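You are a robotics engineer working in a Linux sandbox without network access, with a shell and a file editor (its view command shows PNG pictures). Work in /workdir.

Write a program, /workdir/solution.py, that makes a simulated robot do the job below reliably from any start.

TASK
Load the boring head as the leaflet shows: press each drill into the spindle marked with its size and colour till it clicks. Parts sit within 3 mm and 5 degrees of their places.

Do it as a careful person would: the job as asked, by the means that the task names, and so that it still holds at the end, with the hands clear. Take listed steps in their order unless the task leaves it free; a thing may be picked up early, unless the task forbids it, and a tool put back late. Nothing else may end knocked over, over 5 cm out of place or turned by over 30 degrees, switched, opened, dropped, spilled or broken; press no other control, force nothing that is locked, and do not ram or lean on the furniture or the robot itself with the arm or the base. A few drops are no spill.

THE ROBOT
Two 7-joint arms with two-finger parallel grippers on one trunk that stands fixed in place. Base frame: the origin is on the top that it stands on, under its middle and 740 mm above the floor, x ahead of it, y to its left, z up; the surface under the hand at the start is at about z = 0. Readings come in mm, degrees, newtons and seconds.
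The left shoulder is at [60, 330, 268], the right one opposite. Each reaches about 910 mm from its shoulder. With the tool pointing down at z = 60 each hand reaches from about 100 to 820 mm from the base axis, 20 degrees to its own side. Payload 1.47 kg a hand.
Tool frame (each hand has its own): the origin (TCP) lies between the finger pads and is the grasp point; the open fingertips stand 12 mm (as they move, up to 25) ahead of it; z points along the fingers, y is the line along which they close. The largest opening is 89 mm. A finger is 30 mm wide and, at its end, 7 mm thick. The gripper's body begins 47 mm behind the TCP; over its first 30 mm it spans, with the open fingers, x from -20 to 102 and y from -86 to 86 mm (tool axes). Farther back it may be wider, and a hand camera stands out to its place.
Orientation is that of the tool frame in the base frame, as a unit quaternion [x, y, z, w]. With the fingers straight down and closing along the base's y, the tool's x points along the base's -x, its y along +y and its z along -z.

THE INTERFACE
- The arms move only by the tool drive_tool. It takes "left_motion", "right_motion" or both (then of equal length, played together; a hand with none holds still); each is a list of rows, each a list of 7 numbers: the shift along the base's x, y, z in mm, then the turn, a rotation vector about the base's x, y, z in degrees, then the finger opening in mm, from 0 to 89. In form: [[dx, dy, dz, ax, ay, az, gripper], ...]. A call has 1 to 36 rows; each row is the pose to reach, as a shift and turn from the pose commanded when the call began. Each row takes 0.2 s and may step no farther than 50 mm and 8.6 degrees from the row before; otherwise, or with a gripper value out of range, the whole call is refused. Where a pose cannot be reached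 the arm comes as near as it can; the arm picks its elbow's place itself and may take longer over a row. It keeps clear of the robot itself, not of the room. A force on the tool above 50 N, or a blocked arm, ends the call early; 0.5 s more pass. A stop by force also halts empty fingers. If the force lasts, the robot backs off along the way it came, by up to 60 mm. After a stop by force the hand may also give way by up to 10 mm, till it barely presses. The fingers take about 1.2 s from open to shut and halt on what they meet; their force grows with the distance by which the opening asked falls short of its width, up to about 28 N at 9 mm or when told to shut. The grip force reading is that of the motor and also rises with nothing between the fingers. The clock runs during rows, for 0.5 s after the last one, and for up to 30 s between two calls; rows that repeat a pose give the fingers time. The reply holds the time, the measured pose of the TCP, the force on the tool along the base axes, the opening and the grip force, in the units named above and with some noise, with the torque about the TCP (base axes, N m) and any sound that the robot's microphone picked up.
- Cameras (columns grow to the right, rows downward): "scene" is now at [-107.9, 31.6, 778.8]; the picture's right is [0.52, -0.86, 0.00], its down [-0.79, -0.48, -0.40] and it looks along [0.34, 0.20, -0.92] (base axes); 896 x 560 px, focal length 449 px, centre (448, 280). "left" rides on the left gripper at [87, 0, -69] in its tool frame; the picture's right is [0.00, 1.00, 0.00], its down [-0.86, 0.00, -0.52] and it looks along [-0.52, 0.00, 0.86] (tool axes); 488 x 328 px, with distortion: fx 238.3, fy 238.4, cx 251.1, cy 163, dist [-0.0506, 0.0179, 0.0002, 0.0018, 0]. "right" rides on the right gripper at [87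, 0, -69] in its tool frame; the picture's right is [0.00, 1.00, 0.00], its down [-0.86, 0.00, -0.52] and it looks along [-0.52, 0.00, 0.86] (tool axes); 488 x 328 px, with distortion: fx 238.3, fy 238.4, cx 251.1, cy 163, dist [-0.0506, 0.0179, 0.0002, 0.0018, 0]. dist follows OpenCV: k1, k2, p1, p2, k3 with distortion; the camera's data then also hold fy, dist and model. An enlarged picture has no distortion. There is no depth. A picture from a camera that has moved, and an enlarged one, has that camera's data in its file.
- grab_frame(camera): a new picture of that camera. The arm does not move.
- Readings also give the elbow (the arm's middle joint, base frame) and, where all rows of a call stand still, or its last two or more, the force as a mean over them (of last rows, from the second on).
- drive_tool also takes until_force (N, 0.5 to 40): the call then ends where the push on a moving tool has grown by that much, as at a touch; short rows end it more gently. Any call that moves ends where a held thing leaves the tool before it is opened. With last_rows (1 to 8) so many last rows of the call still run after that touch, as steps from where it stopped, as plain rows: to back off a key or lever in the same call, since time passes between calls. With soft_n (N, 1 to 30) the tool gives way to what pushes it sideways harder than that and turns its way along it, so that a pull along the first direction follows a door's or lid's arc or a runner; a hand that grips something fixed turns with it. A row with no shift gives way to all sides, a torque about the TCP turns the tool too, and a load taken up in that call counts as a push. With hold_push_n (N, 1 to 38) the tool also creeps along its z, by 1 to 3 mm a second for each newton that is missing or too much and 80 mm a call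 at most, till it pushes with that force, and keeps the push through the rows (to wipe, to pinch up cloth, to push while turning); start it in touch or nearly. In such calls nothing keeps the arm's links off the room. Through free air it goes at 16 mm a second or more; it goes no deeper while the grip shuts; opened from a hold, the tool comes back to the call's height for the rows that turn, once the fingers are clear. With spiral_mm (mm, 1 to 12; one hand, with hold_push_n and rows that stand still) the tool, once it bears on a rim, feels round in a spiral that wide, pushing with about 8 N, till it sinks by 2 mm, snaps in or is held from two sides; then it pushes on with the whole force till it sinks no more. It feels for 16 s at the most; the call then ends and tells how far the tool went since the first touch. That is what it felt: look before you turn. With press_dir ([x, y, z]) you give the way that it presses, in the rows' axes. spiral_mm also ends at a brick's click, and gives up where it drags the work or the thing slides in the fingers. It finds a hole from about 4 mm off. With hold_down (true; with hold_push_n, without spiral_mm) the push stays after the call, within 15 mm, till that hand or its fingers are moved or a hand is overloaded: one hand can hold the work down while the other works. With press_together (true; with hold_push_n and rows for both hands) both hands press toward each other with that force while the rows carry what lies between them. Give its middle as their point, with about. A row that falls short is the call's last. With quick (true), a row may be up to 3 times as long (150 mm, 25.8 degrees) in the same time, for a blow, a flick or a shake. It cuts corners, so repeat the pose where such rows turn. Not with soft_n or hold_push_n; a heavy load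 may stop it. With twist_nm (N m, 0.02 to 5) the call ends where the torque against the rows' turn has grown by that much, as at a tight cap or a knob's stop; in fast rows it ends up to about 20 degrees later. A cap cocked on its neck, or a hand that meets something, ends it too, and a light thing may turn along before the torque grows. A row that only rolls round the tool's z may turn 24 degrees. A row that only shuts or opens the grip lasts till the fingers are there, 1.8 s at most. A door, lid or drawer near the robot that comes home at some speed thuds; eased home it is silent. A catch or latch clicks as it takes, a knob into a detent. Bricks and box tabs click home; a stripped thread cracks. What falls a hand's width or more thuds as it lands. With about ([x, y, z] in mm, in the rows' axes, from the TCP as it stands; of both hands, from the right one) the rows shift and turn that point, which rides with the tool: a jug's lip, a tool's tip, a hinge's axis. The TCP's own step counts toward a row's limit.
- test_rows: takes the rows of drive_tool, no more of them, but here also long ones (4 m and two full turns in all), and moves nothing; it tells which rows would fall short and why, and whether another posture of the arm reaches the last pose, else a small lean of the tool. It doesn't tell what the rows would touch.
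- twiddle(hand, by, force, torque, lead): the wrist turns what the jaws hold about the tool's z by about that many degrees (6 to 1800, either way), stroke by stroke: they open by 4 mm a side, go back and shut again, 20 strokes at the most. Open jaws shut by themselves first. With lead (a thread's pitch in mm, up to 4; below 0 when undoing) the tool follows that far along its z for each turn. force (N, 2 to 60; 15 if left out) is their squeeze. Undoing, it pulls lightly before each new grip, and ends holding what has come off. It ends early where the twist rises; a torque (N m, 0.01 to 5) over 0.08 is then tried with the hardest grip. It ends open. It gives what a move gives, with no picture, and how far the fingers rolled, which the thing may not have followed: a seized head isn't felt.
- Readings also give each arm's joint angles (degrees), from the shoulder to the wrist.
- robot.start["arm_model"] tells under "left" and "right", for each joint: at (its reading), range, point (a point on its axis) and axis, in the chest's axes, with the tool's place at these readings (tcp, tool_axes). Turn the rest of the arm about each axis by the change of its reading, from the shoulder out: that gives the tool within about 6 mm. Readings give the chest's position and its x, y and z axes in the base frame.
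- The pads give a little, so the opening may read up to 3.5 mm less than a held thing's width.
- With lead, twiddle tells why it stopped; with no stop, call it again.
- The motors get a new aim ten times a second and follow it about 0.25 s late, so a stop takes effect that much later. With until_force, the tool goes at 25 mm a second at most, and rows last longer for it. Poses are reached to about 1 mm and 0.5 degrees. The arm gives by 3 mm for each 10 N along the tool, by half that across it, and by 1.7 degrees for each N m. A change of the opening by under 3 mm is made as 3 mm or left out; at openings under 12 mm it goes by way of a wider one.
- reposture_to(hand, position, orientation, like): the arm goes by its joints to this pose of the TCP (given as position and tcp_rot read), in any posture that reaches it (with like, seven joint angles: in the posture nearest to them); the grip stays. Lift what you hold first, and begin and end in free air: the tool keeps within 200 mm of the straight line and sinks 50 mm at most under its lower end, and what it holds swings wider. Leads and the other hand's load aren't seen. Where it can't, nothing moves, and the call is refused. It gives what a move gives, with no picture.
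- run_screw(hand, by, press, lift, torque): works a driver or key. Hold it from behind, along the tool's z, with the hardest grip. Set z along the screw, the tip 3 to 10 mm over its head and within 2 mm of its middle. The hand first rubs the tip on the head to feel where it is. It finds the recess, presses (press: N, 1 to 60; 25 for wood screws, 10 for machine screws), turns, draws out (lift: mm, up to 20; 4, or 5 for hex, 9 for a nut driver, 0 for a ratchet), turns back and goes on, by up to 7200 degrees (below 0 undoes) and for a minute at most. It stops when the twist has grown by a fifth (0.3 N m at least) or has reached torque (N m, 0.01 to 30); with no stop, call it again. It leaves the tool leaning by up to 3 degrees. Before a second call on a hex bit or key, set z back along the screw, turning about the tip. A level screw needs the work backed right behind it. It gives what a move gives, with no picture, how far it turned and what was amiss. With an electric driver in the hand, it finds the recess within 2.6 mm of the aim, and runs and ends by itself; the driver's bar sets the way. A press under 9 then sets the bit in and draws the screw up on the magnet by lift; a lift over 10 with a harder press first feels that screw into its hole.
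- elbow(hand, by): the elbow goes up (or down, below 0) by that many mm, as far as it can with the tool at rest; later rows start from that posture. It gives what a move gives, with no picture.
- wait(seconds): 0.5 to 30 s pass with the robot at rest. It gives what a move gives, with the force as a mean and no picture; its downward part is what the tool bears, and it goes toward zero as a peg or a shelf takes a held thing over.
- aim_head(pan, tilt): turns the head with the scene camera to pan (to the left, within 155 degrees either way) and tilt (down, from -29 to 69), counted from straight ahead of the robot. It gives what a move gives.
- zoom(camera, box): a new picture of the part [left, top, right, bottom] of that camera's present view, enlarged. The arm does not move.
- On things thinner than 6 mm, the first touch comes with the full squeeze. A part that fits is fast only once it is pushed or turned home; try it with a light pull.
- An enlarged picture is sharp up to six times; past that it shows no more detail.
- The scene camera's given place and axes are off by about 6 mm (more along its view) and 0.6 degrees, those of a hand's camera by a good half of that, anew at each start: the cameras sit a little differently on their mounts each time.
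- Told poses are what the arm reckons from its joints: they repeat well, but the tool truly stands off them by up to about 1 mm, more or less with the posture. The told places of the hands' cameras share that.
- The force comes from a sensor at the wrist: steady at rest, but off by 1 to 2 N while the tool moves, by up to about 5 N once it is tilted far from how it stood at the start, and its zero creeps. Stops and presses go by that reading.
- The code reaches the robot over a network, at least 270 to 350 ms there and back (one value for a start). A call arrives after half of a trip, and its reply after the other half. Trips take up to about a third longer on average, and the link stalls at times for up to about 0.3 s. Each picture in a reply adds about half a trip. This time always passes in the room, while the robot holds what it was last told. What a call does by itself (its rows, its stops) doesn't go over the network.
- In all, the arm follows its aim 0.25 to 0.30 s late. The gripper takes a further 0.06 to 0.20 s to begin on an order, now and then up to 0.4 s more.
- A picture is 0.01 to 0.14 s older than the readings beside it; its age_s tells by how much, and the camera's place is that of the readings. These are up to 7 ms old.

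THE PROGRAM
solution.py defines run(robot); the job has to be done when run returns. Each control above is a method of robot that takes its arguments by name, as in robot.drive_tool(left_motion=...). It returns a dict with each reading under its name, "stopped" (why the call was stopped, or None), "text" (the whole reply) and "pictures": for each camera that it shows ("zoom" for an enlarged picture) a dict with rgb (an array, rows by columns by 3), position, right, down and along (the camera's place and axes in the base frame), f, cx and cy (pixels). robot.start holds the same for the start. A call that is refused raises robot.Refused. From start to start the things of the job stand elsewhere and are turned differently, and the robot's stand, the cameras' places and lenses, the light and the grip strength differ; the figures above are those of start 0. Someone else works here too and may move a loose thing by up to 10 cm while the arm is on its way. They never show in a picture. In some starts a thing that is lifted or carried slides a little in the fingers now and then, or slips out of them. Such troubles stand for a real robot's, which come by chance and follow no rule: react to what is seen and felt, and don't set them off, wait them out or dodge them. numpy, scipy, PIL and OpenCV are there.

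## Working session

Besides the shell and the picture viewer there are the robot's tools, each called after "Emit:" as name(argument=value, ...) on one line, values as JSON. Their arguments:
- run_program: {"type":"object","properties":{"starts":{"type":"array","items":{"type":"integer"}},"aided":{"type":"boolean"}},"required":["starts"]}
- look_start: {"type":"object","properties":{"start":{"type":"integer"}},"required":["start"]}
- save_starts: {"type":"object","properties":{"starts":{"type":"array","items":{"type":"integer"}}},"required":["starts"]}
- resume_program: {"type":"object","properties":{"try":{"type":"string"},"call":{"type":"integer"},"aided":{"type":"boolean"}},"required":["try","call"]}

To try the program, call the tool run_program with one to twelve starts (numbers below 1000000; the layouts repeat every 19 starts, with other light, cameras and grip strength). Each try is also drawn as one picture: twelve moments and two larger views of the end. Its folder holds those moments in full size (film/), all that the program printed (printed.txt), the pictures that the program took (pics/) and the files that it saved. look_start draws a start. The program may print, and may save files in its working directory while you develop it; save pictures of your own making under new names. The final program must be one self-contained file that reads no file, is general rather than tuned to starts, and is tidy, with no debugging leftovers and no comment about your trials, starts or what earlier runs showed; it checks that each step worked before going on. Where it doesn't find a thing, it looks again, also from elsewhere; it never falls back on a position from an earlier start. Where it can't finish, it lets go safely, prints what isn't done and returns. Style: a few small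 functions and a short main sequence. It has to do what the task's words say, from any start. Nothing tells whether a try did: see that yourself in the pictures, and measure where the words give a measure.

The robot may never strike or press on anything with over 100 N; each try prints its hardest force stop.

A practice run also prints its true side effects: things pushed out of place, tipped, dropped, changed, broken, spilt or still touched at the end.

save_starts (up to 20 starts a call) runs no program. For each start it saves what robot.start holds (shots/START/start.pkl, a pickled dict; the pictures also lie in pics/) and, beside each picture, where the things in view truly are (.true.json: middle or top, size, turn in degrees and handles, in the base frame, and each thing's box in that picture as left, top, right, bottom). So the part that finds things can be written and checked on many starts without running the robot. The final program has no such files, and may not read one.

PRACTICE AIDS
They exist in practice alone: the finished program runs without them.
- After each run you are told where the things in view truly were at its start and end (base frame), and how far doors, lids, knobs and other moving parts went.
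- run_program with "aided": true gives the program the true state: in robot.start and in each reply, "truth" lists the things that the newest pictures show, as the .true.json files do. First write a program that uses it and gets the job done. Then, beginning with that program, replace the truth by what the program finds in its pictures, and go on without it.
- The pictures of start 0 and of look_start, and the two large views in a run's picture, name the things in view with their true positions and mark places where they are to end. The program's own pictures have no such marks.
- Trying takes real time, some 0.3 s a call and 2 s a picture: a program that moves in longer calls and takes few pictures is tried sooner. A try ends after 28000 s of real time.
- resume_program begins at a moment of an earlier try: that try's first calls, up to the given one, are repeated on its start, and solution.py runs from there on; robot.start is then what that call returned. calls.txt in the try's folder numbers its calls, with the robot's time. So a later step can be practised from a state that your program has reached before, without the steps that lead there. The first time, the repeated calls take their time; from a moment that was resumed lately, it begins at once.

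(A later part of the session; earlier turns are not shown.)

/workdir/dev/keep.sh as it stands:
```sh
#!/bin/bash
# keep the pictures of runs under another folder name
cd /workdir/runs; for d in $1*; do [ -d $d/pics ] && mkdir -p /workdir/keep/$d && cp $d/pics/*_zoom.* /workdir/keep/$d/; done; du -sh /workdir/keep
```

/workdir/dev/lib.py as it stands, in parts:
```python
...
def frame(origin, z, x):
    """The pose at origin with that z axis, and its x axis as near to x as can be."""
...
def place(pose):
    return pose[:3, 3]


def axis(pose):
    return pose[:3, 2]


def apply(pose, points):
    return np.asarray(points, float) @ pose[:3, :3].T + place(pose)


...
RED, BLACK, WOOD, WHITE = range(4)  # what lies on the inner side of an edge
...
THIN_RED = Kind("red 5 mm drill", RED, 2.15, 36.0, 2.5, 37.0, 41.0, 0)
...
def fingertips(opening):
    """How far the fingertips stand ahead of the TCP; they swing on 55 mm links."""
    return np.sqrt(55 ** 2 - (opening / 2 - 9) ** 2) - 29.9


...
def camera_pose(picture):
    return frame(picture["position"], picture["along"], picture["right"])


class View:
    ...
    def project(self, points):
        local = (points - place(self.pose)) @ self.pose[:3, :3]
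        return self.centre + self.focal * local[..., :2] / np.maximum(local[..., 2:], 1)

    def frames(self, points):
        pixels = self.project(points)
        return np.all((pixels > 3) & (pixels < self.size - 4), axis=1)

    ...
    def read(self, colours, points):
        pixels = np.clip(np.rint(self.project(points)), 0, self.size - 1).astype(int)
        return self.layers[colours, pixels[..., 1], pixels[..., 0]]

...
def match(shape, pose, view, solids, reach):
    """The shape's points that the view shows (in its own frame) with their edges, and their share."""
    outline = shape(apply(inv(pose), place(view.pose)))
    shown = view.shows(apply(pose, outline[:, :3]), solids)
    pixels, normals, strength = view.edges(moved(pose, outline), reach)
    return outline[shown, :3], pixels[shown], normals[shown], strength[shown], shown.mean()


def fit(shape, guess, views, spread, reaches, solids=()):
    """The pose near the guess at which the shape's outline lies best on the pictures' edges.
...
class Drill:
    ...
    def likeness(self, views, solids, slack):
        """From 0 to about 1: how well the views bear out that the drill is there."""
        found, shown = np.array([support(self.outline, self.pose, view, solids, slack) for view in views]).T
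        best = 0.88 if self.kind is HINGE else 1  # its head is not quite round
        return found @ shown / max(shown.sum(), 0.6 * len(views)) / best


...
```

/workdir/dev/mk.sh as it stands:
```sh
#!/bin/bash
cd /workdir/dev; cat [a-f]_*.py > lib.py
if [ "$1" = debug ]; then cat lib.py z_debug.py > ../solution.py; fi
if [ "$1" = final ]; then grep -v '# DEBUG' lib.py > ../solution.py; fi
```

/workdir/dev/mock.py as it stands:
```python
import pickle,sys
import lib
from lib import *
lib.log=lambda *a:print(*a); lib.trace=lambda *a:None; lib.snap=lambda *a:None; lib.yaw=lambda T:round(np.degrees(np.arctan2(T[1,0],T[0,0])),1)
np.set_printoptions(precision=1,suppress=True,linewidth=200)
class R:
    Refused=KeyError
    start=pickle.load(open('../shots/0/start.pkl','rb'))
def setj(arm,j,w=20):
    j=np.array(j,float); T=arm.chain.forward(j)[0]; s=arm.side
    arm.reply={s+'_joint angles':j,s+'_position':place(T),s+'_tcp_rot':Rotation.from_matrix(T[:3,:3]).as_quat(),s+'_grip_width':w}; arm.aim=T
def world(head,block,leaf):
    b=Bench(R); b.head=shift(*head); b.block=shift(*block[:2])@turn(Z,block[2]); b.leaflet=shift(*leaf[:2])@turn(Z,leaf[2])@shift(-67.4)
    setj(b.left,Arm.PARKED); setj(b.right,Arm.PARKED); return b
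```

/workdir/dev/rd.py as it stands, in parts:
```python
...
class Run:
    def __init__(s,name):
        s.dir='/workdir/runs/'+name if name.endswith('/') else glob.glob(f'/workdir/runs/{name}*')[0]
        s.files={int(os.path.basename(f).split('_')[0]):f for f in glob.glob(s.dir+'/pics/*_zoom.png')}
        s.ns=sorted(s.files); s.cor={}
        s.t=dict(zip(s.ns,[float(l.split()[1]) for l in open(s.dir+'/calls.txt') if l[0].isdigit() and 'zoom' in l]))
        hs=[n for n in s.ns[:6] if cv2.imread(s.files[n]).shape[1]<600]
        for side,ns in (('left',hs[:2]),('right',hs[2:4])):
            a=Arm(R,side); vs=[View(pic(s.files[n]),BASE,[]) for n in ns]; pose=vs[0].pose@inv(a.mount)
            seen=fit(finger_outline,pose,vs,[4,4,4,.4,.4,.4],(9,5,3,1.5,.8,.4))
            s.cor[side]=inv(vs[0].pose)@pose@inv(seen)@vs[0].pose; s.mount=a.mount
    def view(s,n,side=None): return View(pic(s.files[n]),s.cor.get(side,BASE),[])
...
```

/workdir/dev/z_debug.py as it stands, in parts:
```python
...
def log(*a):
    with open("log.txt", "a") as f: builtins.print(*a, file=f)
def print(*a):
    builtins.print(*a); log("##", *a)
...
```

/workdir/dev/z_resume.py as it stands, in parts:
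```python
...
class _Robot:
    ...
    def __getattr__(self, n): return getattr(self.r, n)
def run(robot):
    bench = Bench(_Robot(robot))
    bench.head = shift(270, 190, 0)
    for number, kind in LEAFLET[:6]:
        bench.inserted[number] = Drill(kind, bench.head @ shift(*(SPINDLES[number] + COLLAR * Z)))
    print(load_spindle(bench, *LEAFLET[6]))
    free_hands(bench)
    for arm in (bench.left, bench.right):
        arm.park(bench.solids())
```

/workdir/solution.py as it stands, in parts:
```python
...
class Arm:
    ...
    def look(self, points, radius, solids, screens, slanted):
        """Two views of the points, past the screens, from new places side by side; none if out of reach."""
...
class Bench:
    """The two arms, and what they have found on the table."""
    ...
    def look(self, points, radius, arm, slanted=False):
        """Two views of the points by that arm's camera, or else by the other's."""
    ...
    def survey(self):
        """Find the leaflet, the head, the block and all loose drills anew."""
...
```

```bash
cd /workdir/dev && cat > t48.py <<'EOF'
import glob,re,cv2,numpy as np,collections
D=collections.defaultdict(list)
for f in sorted(glob.glob('../runs/0[23][0-9]_*/log.txt')):
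    if int(f.split('/')[2][:3])<21: continue
    L=open(f).read().split('\n'); last=''
    for i,l in enumerate(L):
        if l.startswith('  confirm'):
            kind=l.split('[')[0][10:].strip(); s=float(l.split()[-1]); n=int(L[i+1].split()[-1])
            st='pick' if last.startswith('pick') else 'handover' if last.startswith('  took right') else 'inhand' if last.startswith('  took left') else 'press'
            D[st,kind].append((s,f.rsplit('/',1)[0],n))
        if l.startswith(('pick','  took','  insert')): last=l
for k in sorted(D): print(k,len(D[k]),np.percentile([s for s,_,_ in D[k]],[0,2,5,10,25,50]).round(2))
ims=[]
al=sorted((x+(k,) for k in D for x in D[k] if k[0]=='inhand'))
for s,d,n,k in al[:12]:
    im=cv2.imread(f'{d}/c{n:03d}.jpg'); cv2.putText(im,f'{d[8:]} {k[1][:8]} {s}',(60,20),0,.6,(0,255,255),2); ims.append(im)
cv2.imwrite('/tmp/a.png',np.vstack([np.hstack(ims[i:i+3]) for i in range(0,12,3)]))
EOF
python t48.py
```

```text
('handover', 'black 35 mm borer') 69 [0.84 0.84 0.85 0.86 0.86 0.87]
('handover', 'black 5 mm drill') 70 [0.82 0.83 0.85 0.86 0.87 0.88]
('handover', 'black 8 mm drill') 16 [0.77 0.77 0.78 0.78 0.79 0.8 ]
('handover', 'red 15 mm borer') 68 [0.92 0.93 0.93 0.94 0.95 0.96]
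('handover', 'red 5 mm drill') 148 [0.82 0.89 0.89 0.9  0.91 0.93]
('inhand', 'black 35 mm borer') 69 [1.05 1.06 1.07 1.08 1.09 1.11]
('inhand', 'black 5 mm drill') 68 [0.71 0.79 0.88 0.92 0.95 0.97]
('inhand', 'black 8 mm drill') 143 [0.7  0.84 0.86 0.87 0.91 0.92]
('inhand', 'red 15 mm borer') 68 [0.62 0.64 0.67 0.69 0.72 0.75]
('inhand', 'red 5 mm drill') 143 [0.43 0.51 0.66 0.73 0.76 0.79]
('pick', 'black 35 mm borer') 147 [0.59 0.76 0.89 0.93 0.98 1.01]
('pick', 'black 5 mm drill') 116 [0.73 0.9  0.91 0.92 0.97 0.99]
('pick', 'black 8 mm drill') 186 [0.69 0.7  0.71 0.74 0.77 0.82]
('pick', 'red 15 mm borer') 102 [0.47 0.81 0.84 0.87 0.98 1.  ]
('pick', 'red 5 mm drill') 259 [0.   0.87 0.92 0.97 0.98 1.  ]
('press', 'black 35 mm borer') 3 [0.64 0.64 0.64 0.65 0.66 0.67]
('press', 'black 5 mm drill') 3 [0.69 0.69 0.7  0.7  0.72 0.76]
('press', 'black 8 mm drill') 6 [0.66 0.66 0.67 0.68 0.7  0.72]
('press', 'red 15 mm borer') 2 [0.74 0.74 0.74 0.74 0.75 0.76]
('press', 'red 5 mm drill') 6 [0.68 0.69 0.72 0.75 0.84 0.88]
```

View /tmp/a.png

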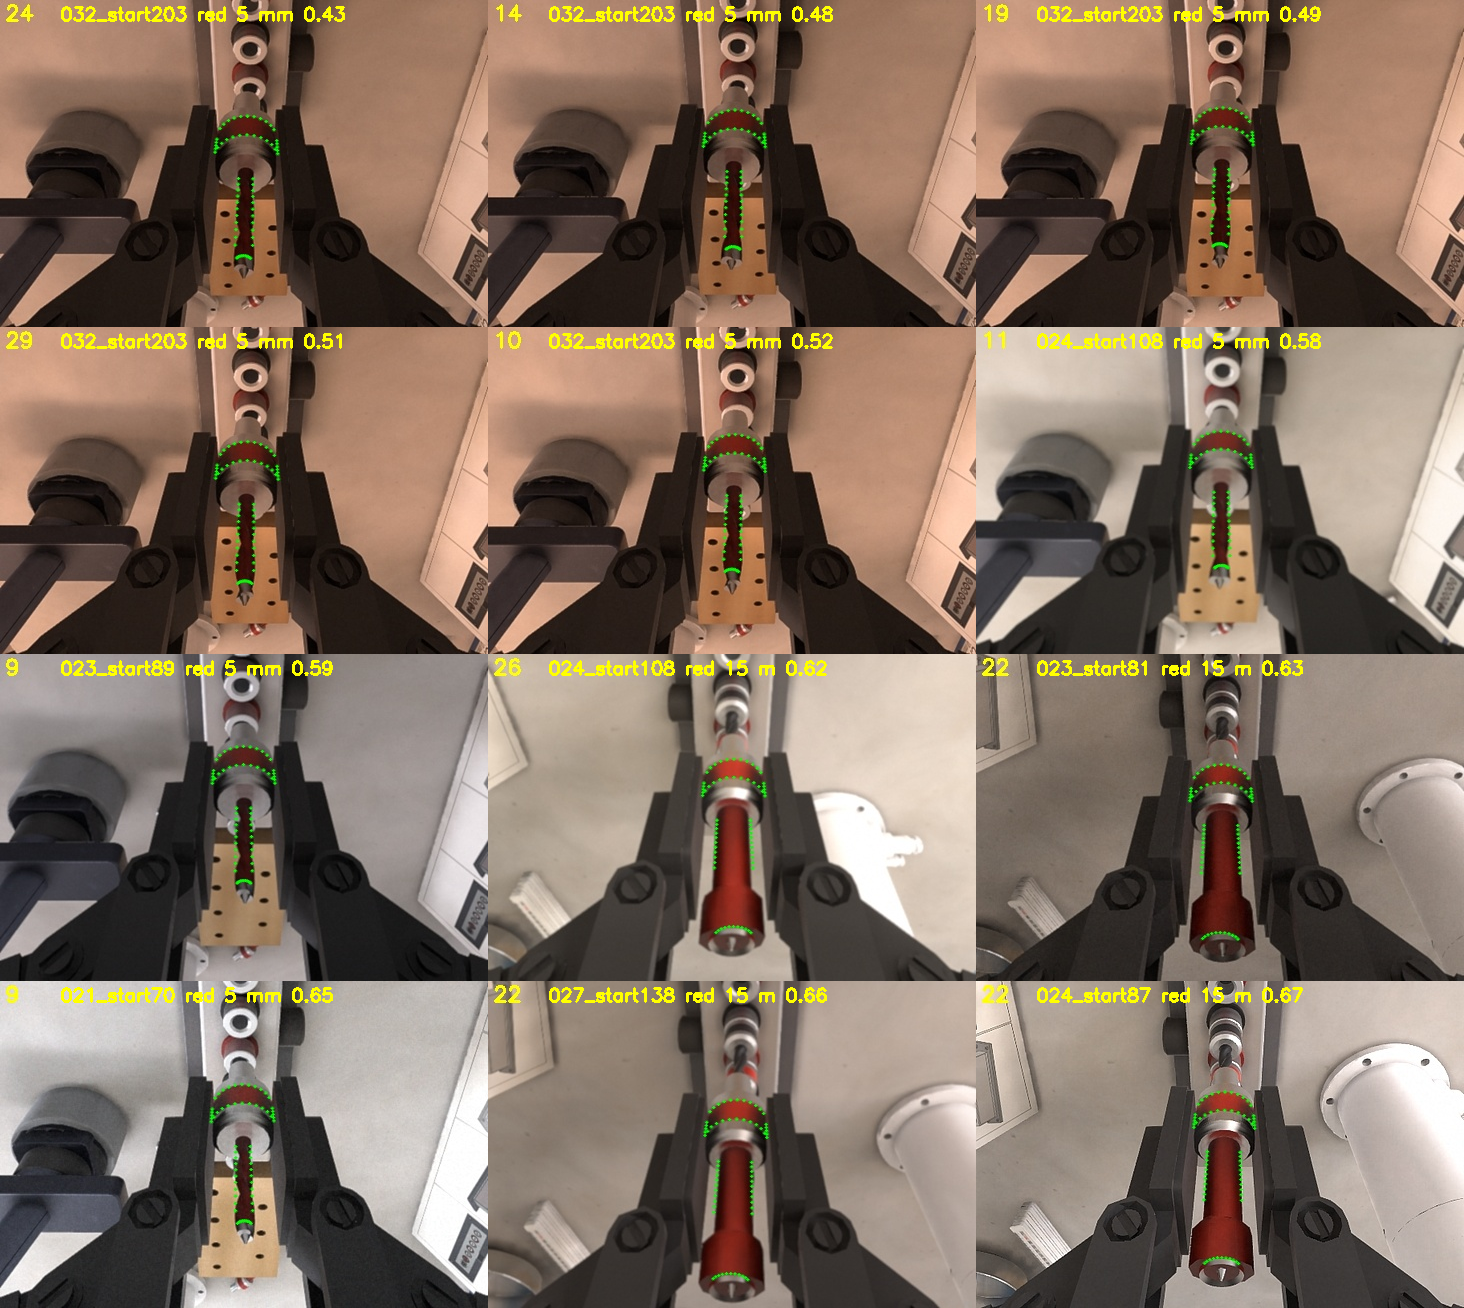

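```bash
cd /workdir/dev && python - <<'EOF'
s=open('rd.py').read()
s=s.replace("glob.glob(s.dir+'/pics/*_zoom.png')","glob.glob(s.dir.replace('/runs/','/keep/')+'/*_zoom.png')")
open('rd.py','w').write(s)
EOF
cat > t49.py <<'EOF'
from rd import *
r=Run('032_start203')
small={n:cv2.resize(cv2.imread(r.files[n]),(61,41),interpolation=cv2.INTER_AREA).astype(float) for n in r.ns}
for c in (10,14,19,24,29):
    im=cv2.resize(cv2.imread(f'{r.dir}/c{c:03d}.jpg'),(61,41),interpolation=cv2.INTER_AREA); n=min(small,key=lambda n:np.abs(small[n]-im).mean())
    for mode in range(3):
        v=r.view(n,'left'); hand=camera_pose(v.picture)@inv(r.mount)
        if mode: 
            L=v.layers[WHITE]; v.layers[RED]*=(cv2.blur(L,(15,15))+15 if mode==1 else L.mean()+15)/(L+15)
        d=Drill(THIN_RED,hand@frame([0,0,fingertips(20)-4],-Z,X))
        d.pose=fit(d.outline,d.pose,[v],[.3,.3,3,.5,1,0],(5,3,1.5,.7))
        pts,pix,nor,st,_=match(d.outline,d.pose,v,[],.9); off=np.sum((v.project(apply(d.pose,pts))-pix)*nor,1)
        print(c,n,mode,round(d.likeness([v],[],.6),2),place(inv(hand)@d.pose))
        if c==24:
            for nm,a,b in (('arc0',0,11),('arc1',11,22),('bfl',22,32),('stem',32,54),('tip',54,65)): print('   ',nm,st[a:b],off[a:b])
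    if c==24:
        u=v.project(apply(d.pose,[0,0,28])).astype(int); print(v.picture['rgb'][u[1],u[0]-16:u[0]+17:4].tolist())
EOF
python t49.py
```

```text
10 223 0 0.51 [ 0.2 -0.9 21.2]
10 223 1 0.79 [ 0.2 -1.1 21.2]
10 223 2 0.9 [ 0.2 -1.1 21.1]
14 274 0 0.45 [ 0.1 -0.5 19.7]
14 274 1 0.8 [-0.  -1.2 19.7]
14 274 2 0.93 [ 0.  -1.2 19.6]
19 351 0 0.49 [ 0.1 -0.9 20.6]
19 351 1 0.78 [ 0.  -1.1 20.6]
19 351 2 0.9 [ 0.1 -1.2 20.6]
24 422 0 0.38 [-0.  -0.6 17.3]
    arc0 [0.6 0.3 0.7 1.  1.  1.  1.  1.  0.9 0.9 0.6] [-0.6  0.4  0.4  0.4  0.1  0.1 -0.1  0.  -0.1 -0.3 -0.4]
    arc1 [0.5 0.2 0.5 0.8 1.  1.  1.  0.8 0.1 0.  0.6] [-0.8  0.1 -0.3 -0.1 -0.1  0.   0.1  0.1  0.2  0.2  0.6]
    bfl [0.9 0.8 0.2 0.4 0.  0.  0.  0.  0.  0. ] [ 0.   0.3  0.1  0.2  0.3  0.6 -0.9 -0.9 -0.9 -0.9]
    stem [0.  0.  0.  0.4 0.  0.  0.  0.  0.  0.2 0.1 0.1 0.3 0.8 0.4 0.  0.6 0.4 0.7 0.1 0.4 0.4] [-0.4 -0.4 -0.4  0.7  0.8  0.8  0.8  0.9  0.   0.9  0.6  0.2 -0.3  0.1  0.4  0.2 -0.9 -0.6 -0.4  0.1  0.5 -0.6]
    tip [0.1 0.2 0.6 1.  1.  1.  1.  0.3 0.1 0.1 0. ] [ 0.   0.1  0.   0.1  0.  -0.1 -0.1 -0.2  0.8  0.9  0.9]
24 422 1 0.79 [-0.3 -1.1 17.4]
    arc0 [0.3 0.9 1.  1.  1.  1.  1.  1.  1.  1.  1. ] [ 0.4  0.2  0.1  0.1  0.1  0.   0.1  0.   0.  -0.1 -0.1]
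    arc1 [0.3 0.8 0.9 1.  1.  1.  1.  1.  0.7 0.4 0.9] [-0.3  0.1 -0.1 -0.1 -0.1 -0.1  0.1 -0.1 -0.1  0.   0. ]
    bfl [0.6 0.6 0.2 0.3 0.  0.  0.3 0.2 0.2 0.1] [ 0.2  0.3  0.2  0.   0.1 -0.4 -0.3 -0.4 -0.7 -0.8]
    stem [1.  1.  0.8 1.  1.  1.  1.  1.  1.  1.  1.  1.  1.  1.  0.7 0.8 1.  1.  1.  0.9 1.  1. ] [ 0.1  0.1  0.4  0.4  0.1  0.   0.   0.1  0.3  0.3 -0.1 -0.2  0.1  0.6  0.6  0.3 -0.1  0.   0.1  0.7  0.8  0.1]
    tip [1.  1.  1.  1.  1.  0.9 0.8 1.  1.  1.  1. ] [ 0.2  0.1  0.1 -0.1 -0.3 -0.3  0.   0.1  0.3  0.4  0.1]
24 422 2 0.89 [-0.2 -1.2 17.3]
    arc0 [1. 1. 1. 1. 1. 1. 1. 1. 1. 1. 1.] [ 0.3  0.1  0.1  0.1  0.   0.   0.1  0.1  0.  -0.1 -0.1]
    arc1 [1. 1. 1. 1. 1. 1. 1. 1. 1. 1. 1.] [-0.2  0.2 -0.1 -0.1 -0.1  0.   0.1  0.  -0.1  0.  -0.1]
    bfl [1.  1.  1.  1.  0.2 0.2 1.  1.  0.7 1. ] [ 0.2  0.3  0.1 -0.1 -0.1 -0.3 -0.1 -0.4 -0.5 -0.7]
    stem [1. 1. 1. 1. 1. 1. 1. 1. 1. 1. 1. 1. 1. 1. 1. 1. 1. 1. 1. 1. 1. 1.] [ 0.1  0.3  0.4  0.4  0.1  0.   0.   0.2  0.5  0.3  0.  -0.1  0.1  0.7  0.7  0.4 -0.1  0.   0.1  0.8  0.7  0.1]
    tip [1. 1. 1. 1. 1. 1. 1. 1. 1. 1. 1.] [ 0.2  0.1  0.1 -0.1 -0.2 -0.2  0.1  0.2  0.4  0.4  0.2]
[[150, 96, 59], [145, 90, 54], [149, 97, 61], [45, 9, 4], [52, 14, 9], [46, 16, 11], [75, 42, 20], [163, 106, 65], [167, 110, 69]]
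29 494 0 0.49 [-0.1 -0.8 17.8]
29 494 1 0.81 [-0.2 -1.1 17.8]
29 494 2 0.92 [-0.2 -1.2 17.7]
```

```bash
cd /workdir/dev && python - <<'EOF'
s=open('z_resume.py').read(); s=s[:s.index('def run(robot):')]
open('z_resume.py','w').write(s)
EOF
./mk.sh debug && cat z_resume.py >> ../solution.py && cat >> ../solution.py <<'EOF'
def run(robot):
    bench = Bench(_Robot(robot))
    bench.survey()
    log("EXTRA")
    for slanted in (False, False, False, True, True, True, True):
        bench.look(np.array([[307, 144, 45.0]]), 90, bench.right, slanted)
    for slanted in (False, True, True):
        bench.look(np.array([[307, 144, 45.0]]), 90, bench.left, slanted)
EOF
cd .. && python -c "import solution"
```

```text
(no output)
```

Emit:
resume_program(try="031_start212", call=58, aided=false)

```text
start 212: the program ran to its end; ended at 762 s after 209 calls; force stops 0; side effects: none; picture: runs/033_start212/film.png
truly, at the start (base frame, mm): thick drill middle [248.0, 65.0, 55.0], turned -93.0 degrees; thin drill middle [155.0, 31.0, 10.0], turned -19.0 degrees; thin drill middle [324.0, -88.0, 10.0], turned 148.0 degrees; thin drill middle [298.0, 195.0, 18.0], turned -180.0 degrees; thick drill middle [304.0, 88.0, 55.0], turned -93.0 degrees; cam borer middle [396.0, 112.0, 10.0], turned -40.0 degrees; hinge borer middle [196.0, -74.0, 13.0], turned 1.0 degrees; boring head leaflet middle [589.0, 297.0, 133.0], turned -85.0 degrees; drill block middle [274.0, 39.0, 15.0], turned -93.0 degrees; torch middle [540.0, -230.0, 22.0], turned -110.0 degrees; chuck box middle [660.0, -160.0, 25.0], turned -86.0 degrees
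truly, at the end (base frame, mm): thick drill middle [248.0, 65.0, 55.0], turned -93.0 degrees; thin drill middle [155.0, 31.0, 10.0], turned -19.0 degrees; thin drill middle [324.0, -88.0, 10.0], turned 148.0 degrees; thin drill middle [298.0, 195.0, 18.0], turned -180.0 degrees; thick drill middle [307.0, 144.0, 33.0], turned 149.0 degrees; cam borer middle [396.0, 112.0, 10.0], turned -40.0 degrees; hinge borer middle [196.0, -74.0, 13.0], turned 1.0 degrees; drill block middle [275.0, 39.0, 15.0], turned -93.0 degrees; boring head leaflet middle [589.0, 297.0, 133.0], turned -85.0 degrees; small roller middle [320.0, -730.0, 24.0], turned -90.0 degrees; torch middle [540.0, -230.0, 22.0], turned -110.0 degrees; chuck box middle [660.0, -160.0, 25.0], turned -86.0 degrees; paint brush middle [510.0, -650.0, 8.0], turned -98.0 degrees
```

```bash
cd /workdir/dev; ./keep.sh 033; cut -c1-600 ../runs/033_start212/log.txt | sed 's/\.0\b//g' | grep -v 'False' | head -60; cat > t50.py <<'EOF'
from rd import *
r=Run('033_start212'); ims=[]; c0=np.array([307,144,33.])
for n in r.ns:
    v=r.view(n)
    if not v.frames(c0[None]).all(): continue
    c=v.project(c0); s=2.2*((c0-place(v.pose))@axis(v.pose))/v.focal
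    if s>2.6: continue
    im=cv2.warpAffine(v.picture['rgb'],np.array([[s,0,120-s*c[0]],[0,s,120-s*c[1]]]),(240,240)); cv2.putText(im,str(n),(3,18),0,.55,(255,255,0),2); ims.append(im)
print(len(ims)); ims=ims[:12]+ims[12:][-18:]
while len(ims)%6: ims.append(0*ims[0])
cv2.imwrite('/tmp/a.png',np.vstack([np.hstack(ims[i:i+6]) for i in range(0,len(ims),6)])[...,::-1])
EOF
python t50.py
```

```text
43M	/workdir/keep
leaflet [590.5 304.3   0. ] 4.6 (0.71265256, 1)
recalibrate left
head [270.  340.4   0.2] -0.2 [(1, 1), (1, 0.9357142857142857)]
block [274.6  38.    0. ] -2.6 [(0.89713, 0.9758064516129032), (0.88125646, 0.9838709677419355)]
leaflet [590.1 295.2   0. ] 4.7 (0.7325631, 1)
wide [('black 35 ', 1.06, [196, -64, 10]), ('red 5 mm ', 1, [160, 28, 12]), ('red 5 mm ', 0.99, [292, 195, 19]), ('black 5 m', 0.98, [318, -86, 10]), ('red 15 mm', 0.97, [388, 106, 11]), ('black 8 m', 0.86, [249, 65, 40]), ('black 5 m', 0.57, [293, 318, 78]), ('black 8 m', 0.55, [262, 224, 100])]
  seen black 35 mm borer 1.02 [196.2 -75.   13. ] [ 0.  -1.   0.1] True
  seen red 5 mm drill 0.98 [155.2  29.7  11. ] [-0.9  0.3 -0. ] True
  seen red 5 mm drill 0.99 [298.9 193.9  19. ] [1. 0. 0.] True
  seen black 5 mm drill 0.61 [306.3 141.2  36. ] [ 0.5  0.8 -0.2] True
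  seen black 5 mm drill 0.99 [324.  -89.4   9.8] [ 0.9 -0.5  0. ] True
  seen red 15 mm borer 1 [396.7 110.6  10.1] [ 0.8  0.5 -0. ] True
  seen black 8 mm drill 0.92 [248.3  64.4  54.7] [-0.  0.  1.] True
  seen red 5 mm drill 0.88 [155.6  29.7  10.3] [-0.9  0.3 -0. ] True
  seen red 15 mm borer 1 [398.  110.7   9.6] [ 0.8  0.5 -0. ] True
  seen red 5 mm drill 0.97 [299.8 193.7  17.7] [1. 0. 0.] True
  seen black 5 mm drill 0.62 [259.  223.8  79.2] [ 0.   1.  -0.1] True
  seen black 5 mm drill 0.61 [274.4 214.2  40.6] [ 0.   1.  -0.1] True
  seen black 5 mm drill 0.59 [305.6 148.1  42.8] [ 0.2  1.  -0.1] True
wide [('black 35 ', 1, [195, -62, 10]), ('red 5 mm ', 0.77, [161, 28, 11]), ('black 8 m', 0.62, [318, -84, 9]), ('black 5 m', 0.57, [210, -101, 8])]
  seen black 35 mm borer 1.09 [196.  -74.8  12.5] [ 0.  -1.   0.1] True
  seen red 5 mm drill 0.98 [154.7  30.3   9.8] [-0.9  0.3  0. ] True
  seen black 35 mm borer 0.6 [202.7 -72.2  37.3] [-0.1 -1.  -0. ] True
wide [('black 35 ', 1.1, [196, -64, 9]), ('red 15 mm', 0.98, [389, 105, 11]), ('red 5 mm ', 0.97, [293, 193, 19]), ('black 5 m', 0.95, [319, -86, 9]), ('black 8 m', 0.8, [248, 64, 40]), ('black 5 m', 0.79, [292, 153, 12]), ('red 5 mm ', 0.77, [161, 27, 8]), ('black 8 m', 0.62, [219, -66, 37]), ('black 35 ', 0.66, [324, -77, 50])]
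  seen red 5 mm drill 1 [298.4 193.9  17.9] [ 1. -0.  0.] True
  seen black 35 mm borer 1.08 [196.1 -74.9  12.9] [ 0.  -1.   0.1] True
  seen red 5 mm drill 0.98 [155.4  29.7  10.7] [-0.9  0.3 -0. ] True
  seen black 35 mm borer 1.01 [196.8 -74.9  12.7] [-0.  -1.   0.1] True
  seen black 5 mm drill 0.91 [324.2 -89.6  10.4] [ 0.9 -0.5  0. ] True
  seen black 5 mm drill 0.75 [211.2 -72.6  21.7] [-0.1 -1.   0.1] True
wide [('black 35 ', 1.05, [197, -64, 10]), ('red 5 mm ', 1, [161, 28, 10]), ('red 5 mm ', 0.97, [291, 194, 19]), ('black 8 m', 0.77, [249, 65, 40]), ('black 35 ', 0.71, [302, -68, 58]), ('black 35 ', 0.67, [260, 202, 15]), ('black 35 ', 0.6, [208, -51, 21])]
  seen black 35 mm borer 1.03 [197.3 -74.8  13.4] [ 0.  -1.   0.1] True
  seen black 8 mm drill 0.94 [248.1  64.3  54.5] [ 0. -0.  1.] True
  seen black 5 mm drill 0.96 [324.4 -89.4  11.2] [ 0.9 -0.5  0. ] True
  seen red 5 mm drill 0.76 [155.9  29.4  10.3] [-0.9  0.3 -0. ] True
  seen red 5 mm drill 1 [298.7 193.9  18.6] [ 1. -0.  0.] True
  seen black 35 mm borer 1.03 [196.7 -75.1  13.4] [ 0.  -1.   0.2] True
  seen red 5 mm drill 0.99 [155.6  29.6  11.1] [-0.9  0.3 -0. ] True
wide [('red 15 mm', 0.99, [389, 107, 11]), ('red 5 mm ', 0.96, [293, 195, 19]), ('black 8 m', 0.8, [197, -61, 10]), ('black 8 m', 0.73, [248, 66, 40]), ('black 5 m', 0.82, [321, -77, 18]), ('black 5 m', 0.8, [326, -58, 38]), ('black 35 ', 0.73, [311, 153, 51]), ('black 35 ', 0.62, [226, 2, 39])]
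  seen black 5 mm drill 0.99 [324.  -89.2   9.3] [ 0.9 -0.5  0. ] True
  seen black 8 mm drill 0.94 [248.6  64.1  54.4] [0. 0. 1.] True
  seen red 5 mm drill 0.94 [299.3 193.7  19. ] [ 1. -0.  0.] True
  seen black 5 mm drill 0.65 [175.7  42.5   7.4] [ 0.1 -1.  -0.1] True
  seen black 5 mm drill 0.56 [315.4 141.   43.2] [ 0.8  0.5 -0.1] True
  seen black 35 mm borer 0.98 [196.3 -74.9  13. ] [ 0.  -1.   0.1] True
  seen red 5 mm drill 0.98 [155.3  29.8  10.3] [-0.9  0.3 -0. ] True
  seen black 8 mm drill 0.73 [248.2  64.3  54.3] [ 0. -0.  1.] True
  seen black 5 mm drill 0.65 [207.9 -67.4  49.2] [-0.  -1.   0.1] True
wide []
wide [('black 8 m', 0.91, [249, 65, 40]), ('red 5 mm ', 0.98, [161, 29, 11]), ('red 5 mm ', 0.91, [291, 194, 19]), ('red 15 mm', 0.89, [388, 106, 10]), ('black 8 m', 0.63, [365, 106, 10]), ('black 5 m', 0.68, [272, 130, 45]), ('black 5 m', 0.58, [255, 302, 99]), ('black 5 m', 0.56, [253, 355, 101])]
  seen red 15 mm borer 1 [396.6 111.1  10.6] [ 0.9  0.5 -0. ] True
  seen red 5 mm drill 1 [298.7 194.3  18.1] [ 1. -0.  0.] True
  seen red 5 mm drill 0.98 [155.6  30.   10.4] [-0.9  0.3 -0. ] True
  seen black 8 mm drill 0.72 [248.2  64.5  54.6] [-0.  0.  1.] True
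  seen red 5 mm drill 0.99 [298.2 196.2  18.7] [ 1. -0. -0.] True
wide []
wide [('black 5 m', 0.95, [318, -88, 12]), ('black 35 ', 0.59, [322, -106, 10])]
  seen black 5 mm drill 0.99 [324.  -88.5  10.1] [ 0.9 -0.5  0. ] True
wide [('black 35 ', 0.67, [522, -540, 11])]
  seen black 5 mm drill 0.55 [ 538.7 -566.3    9.6] [-0.3  1.  -0. ] True
43
```

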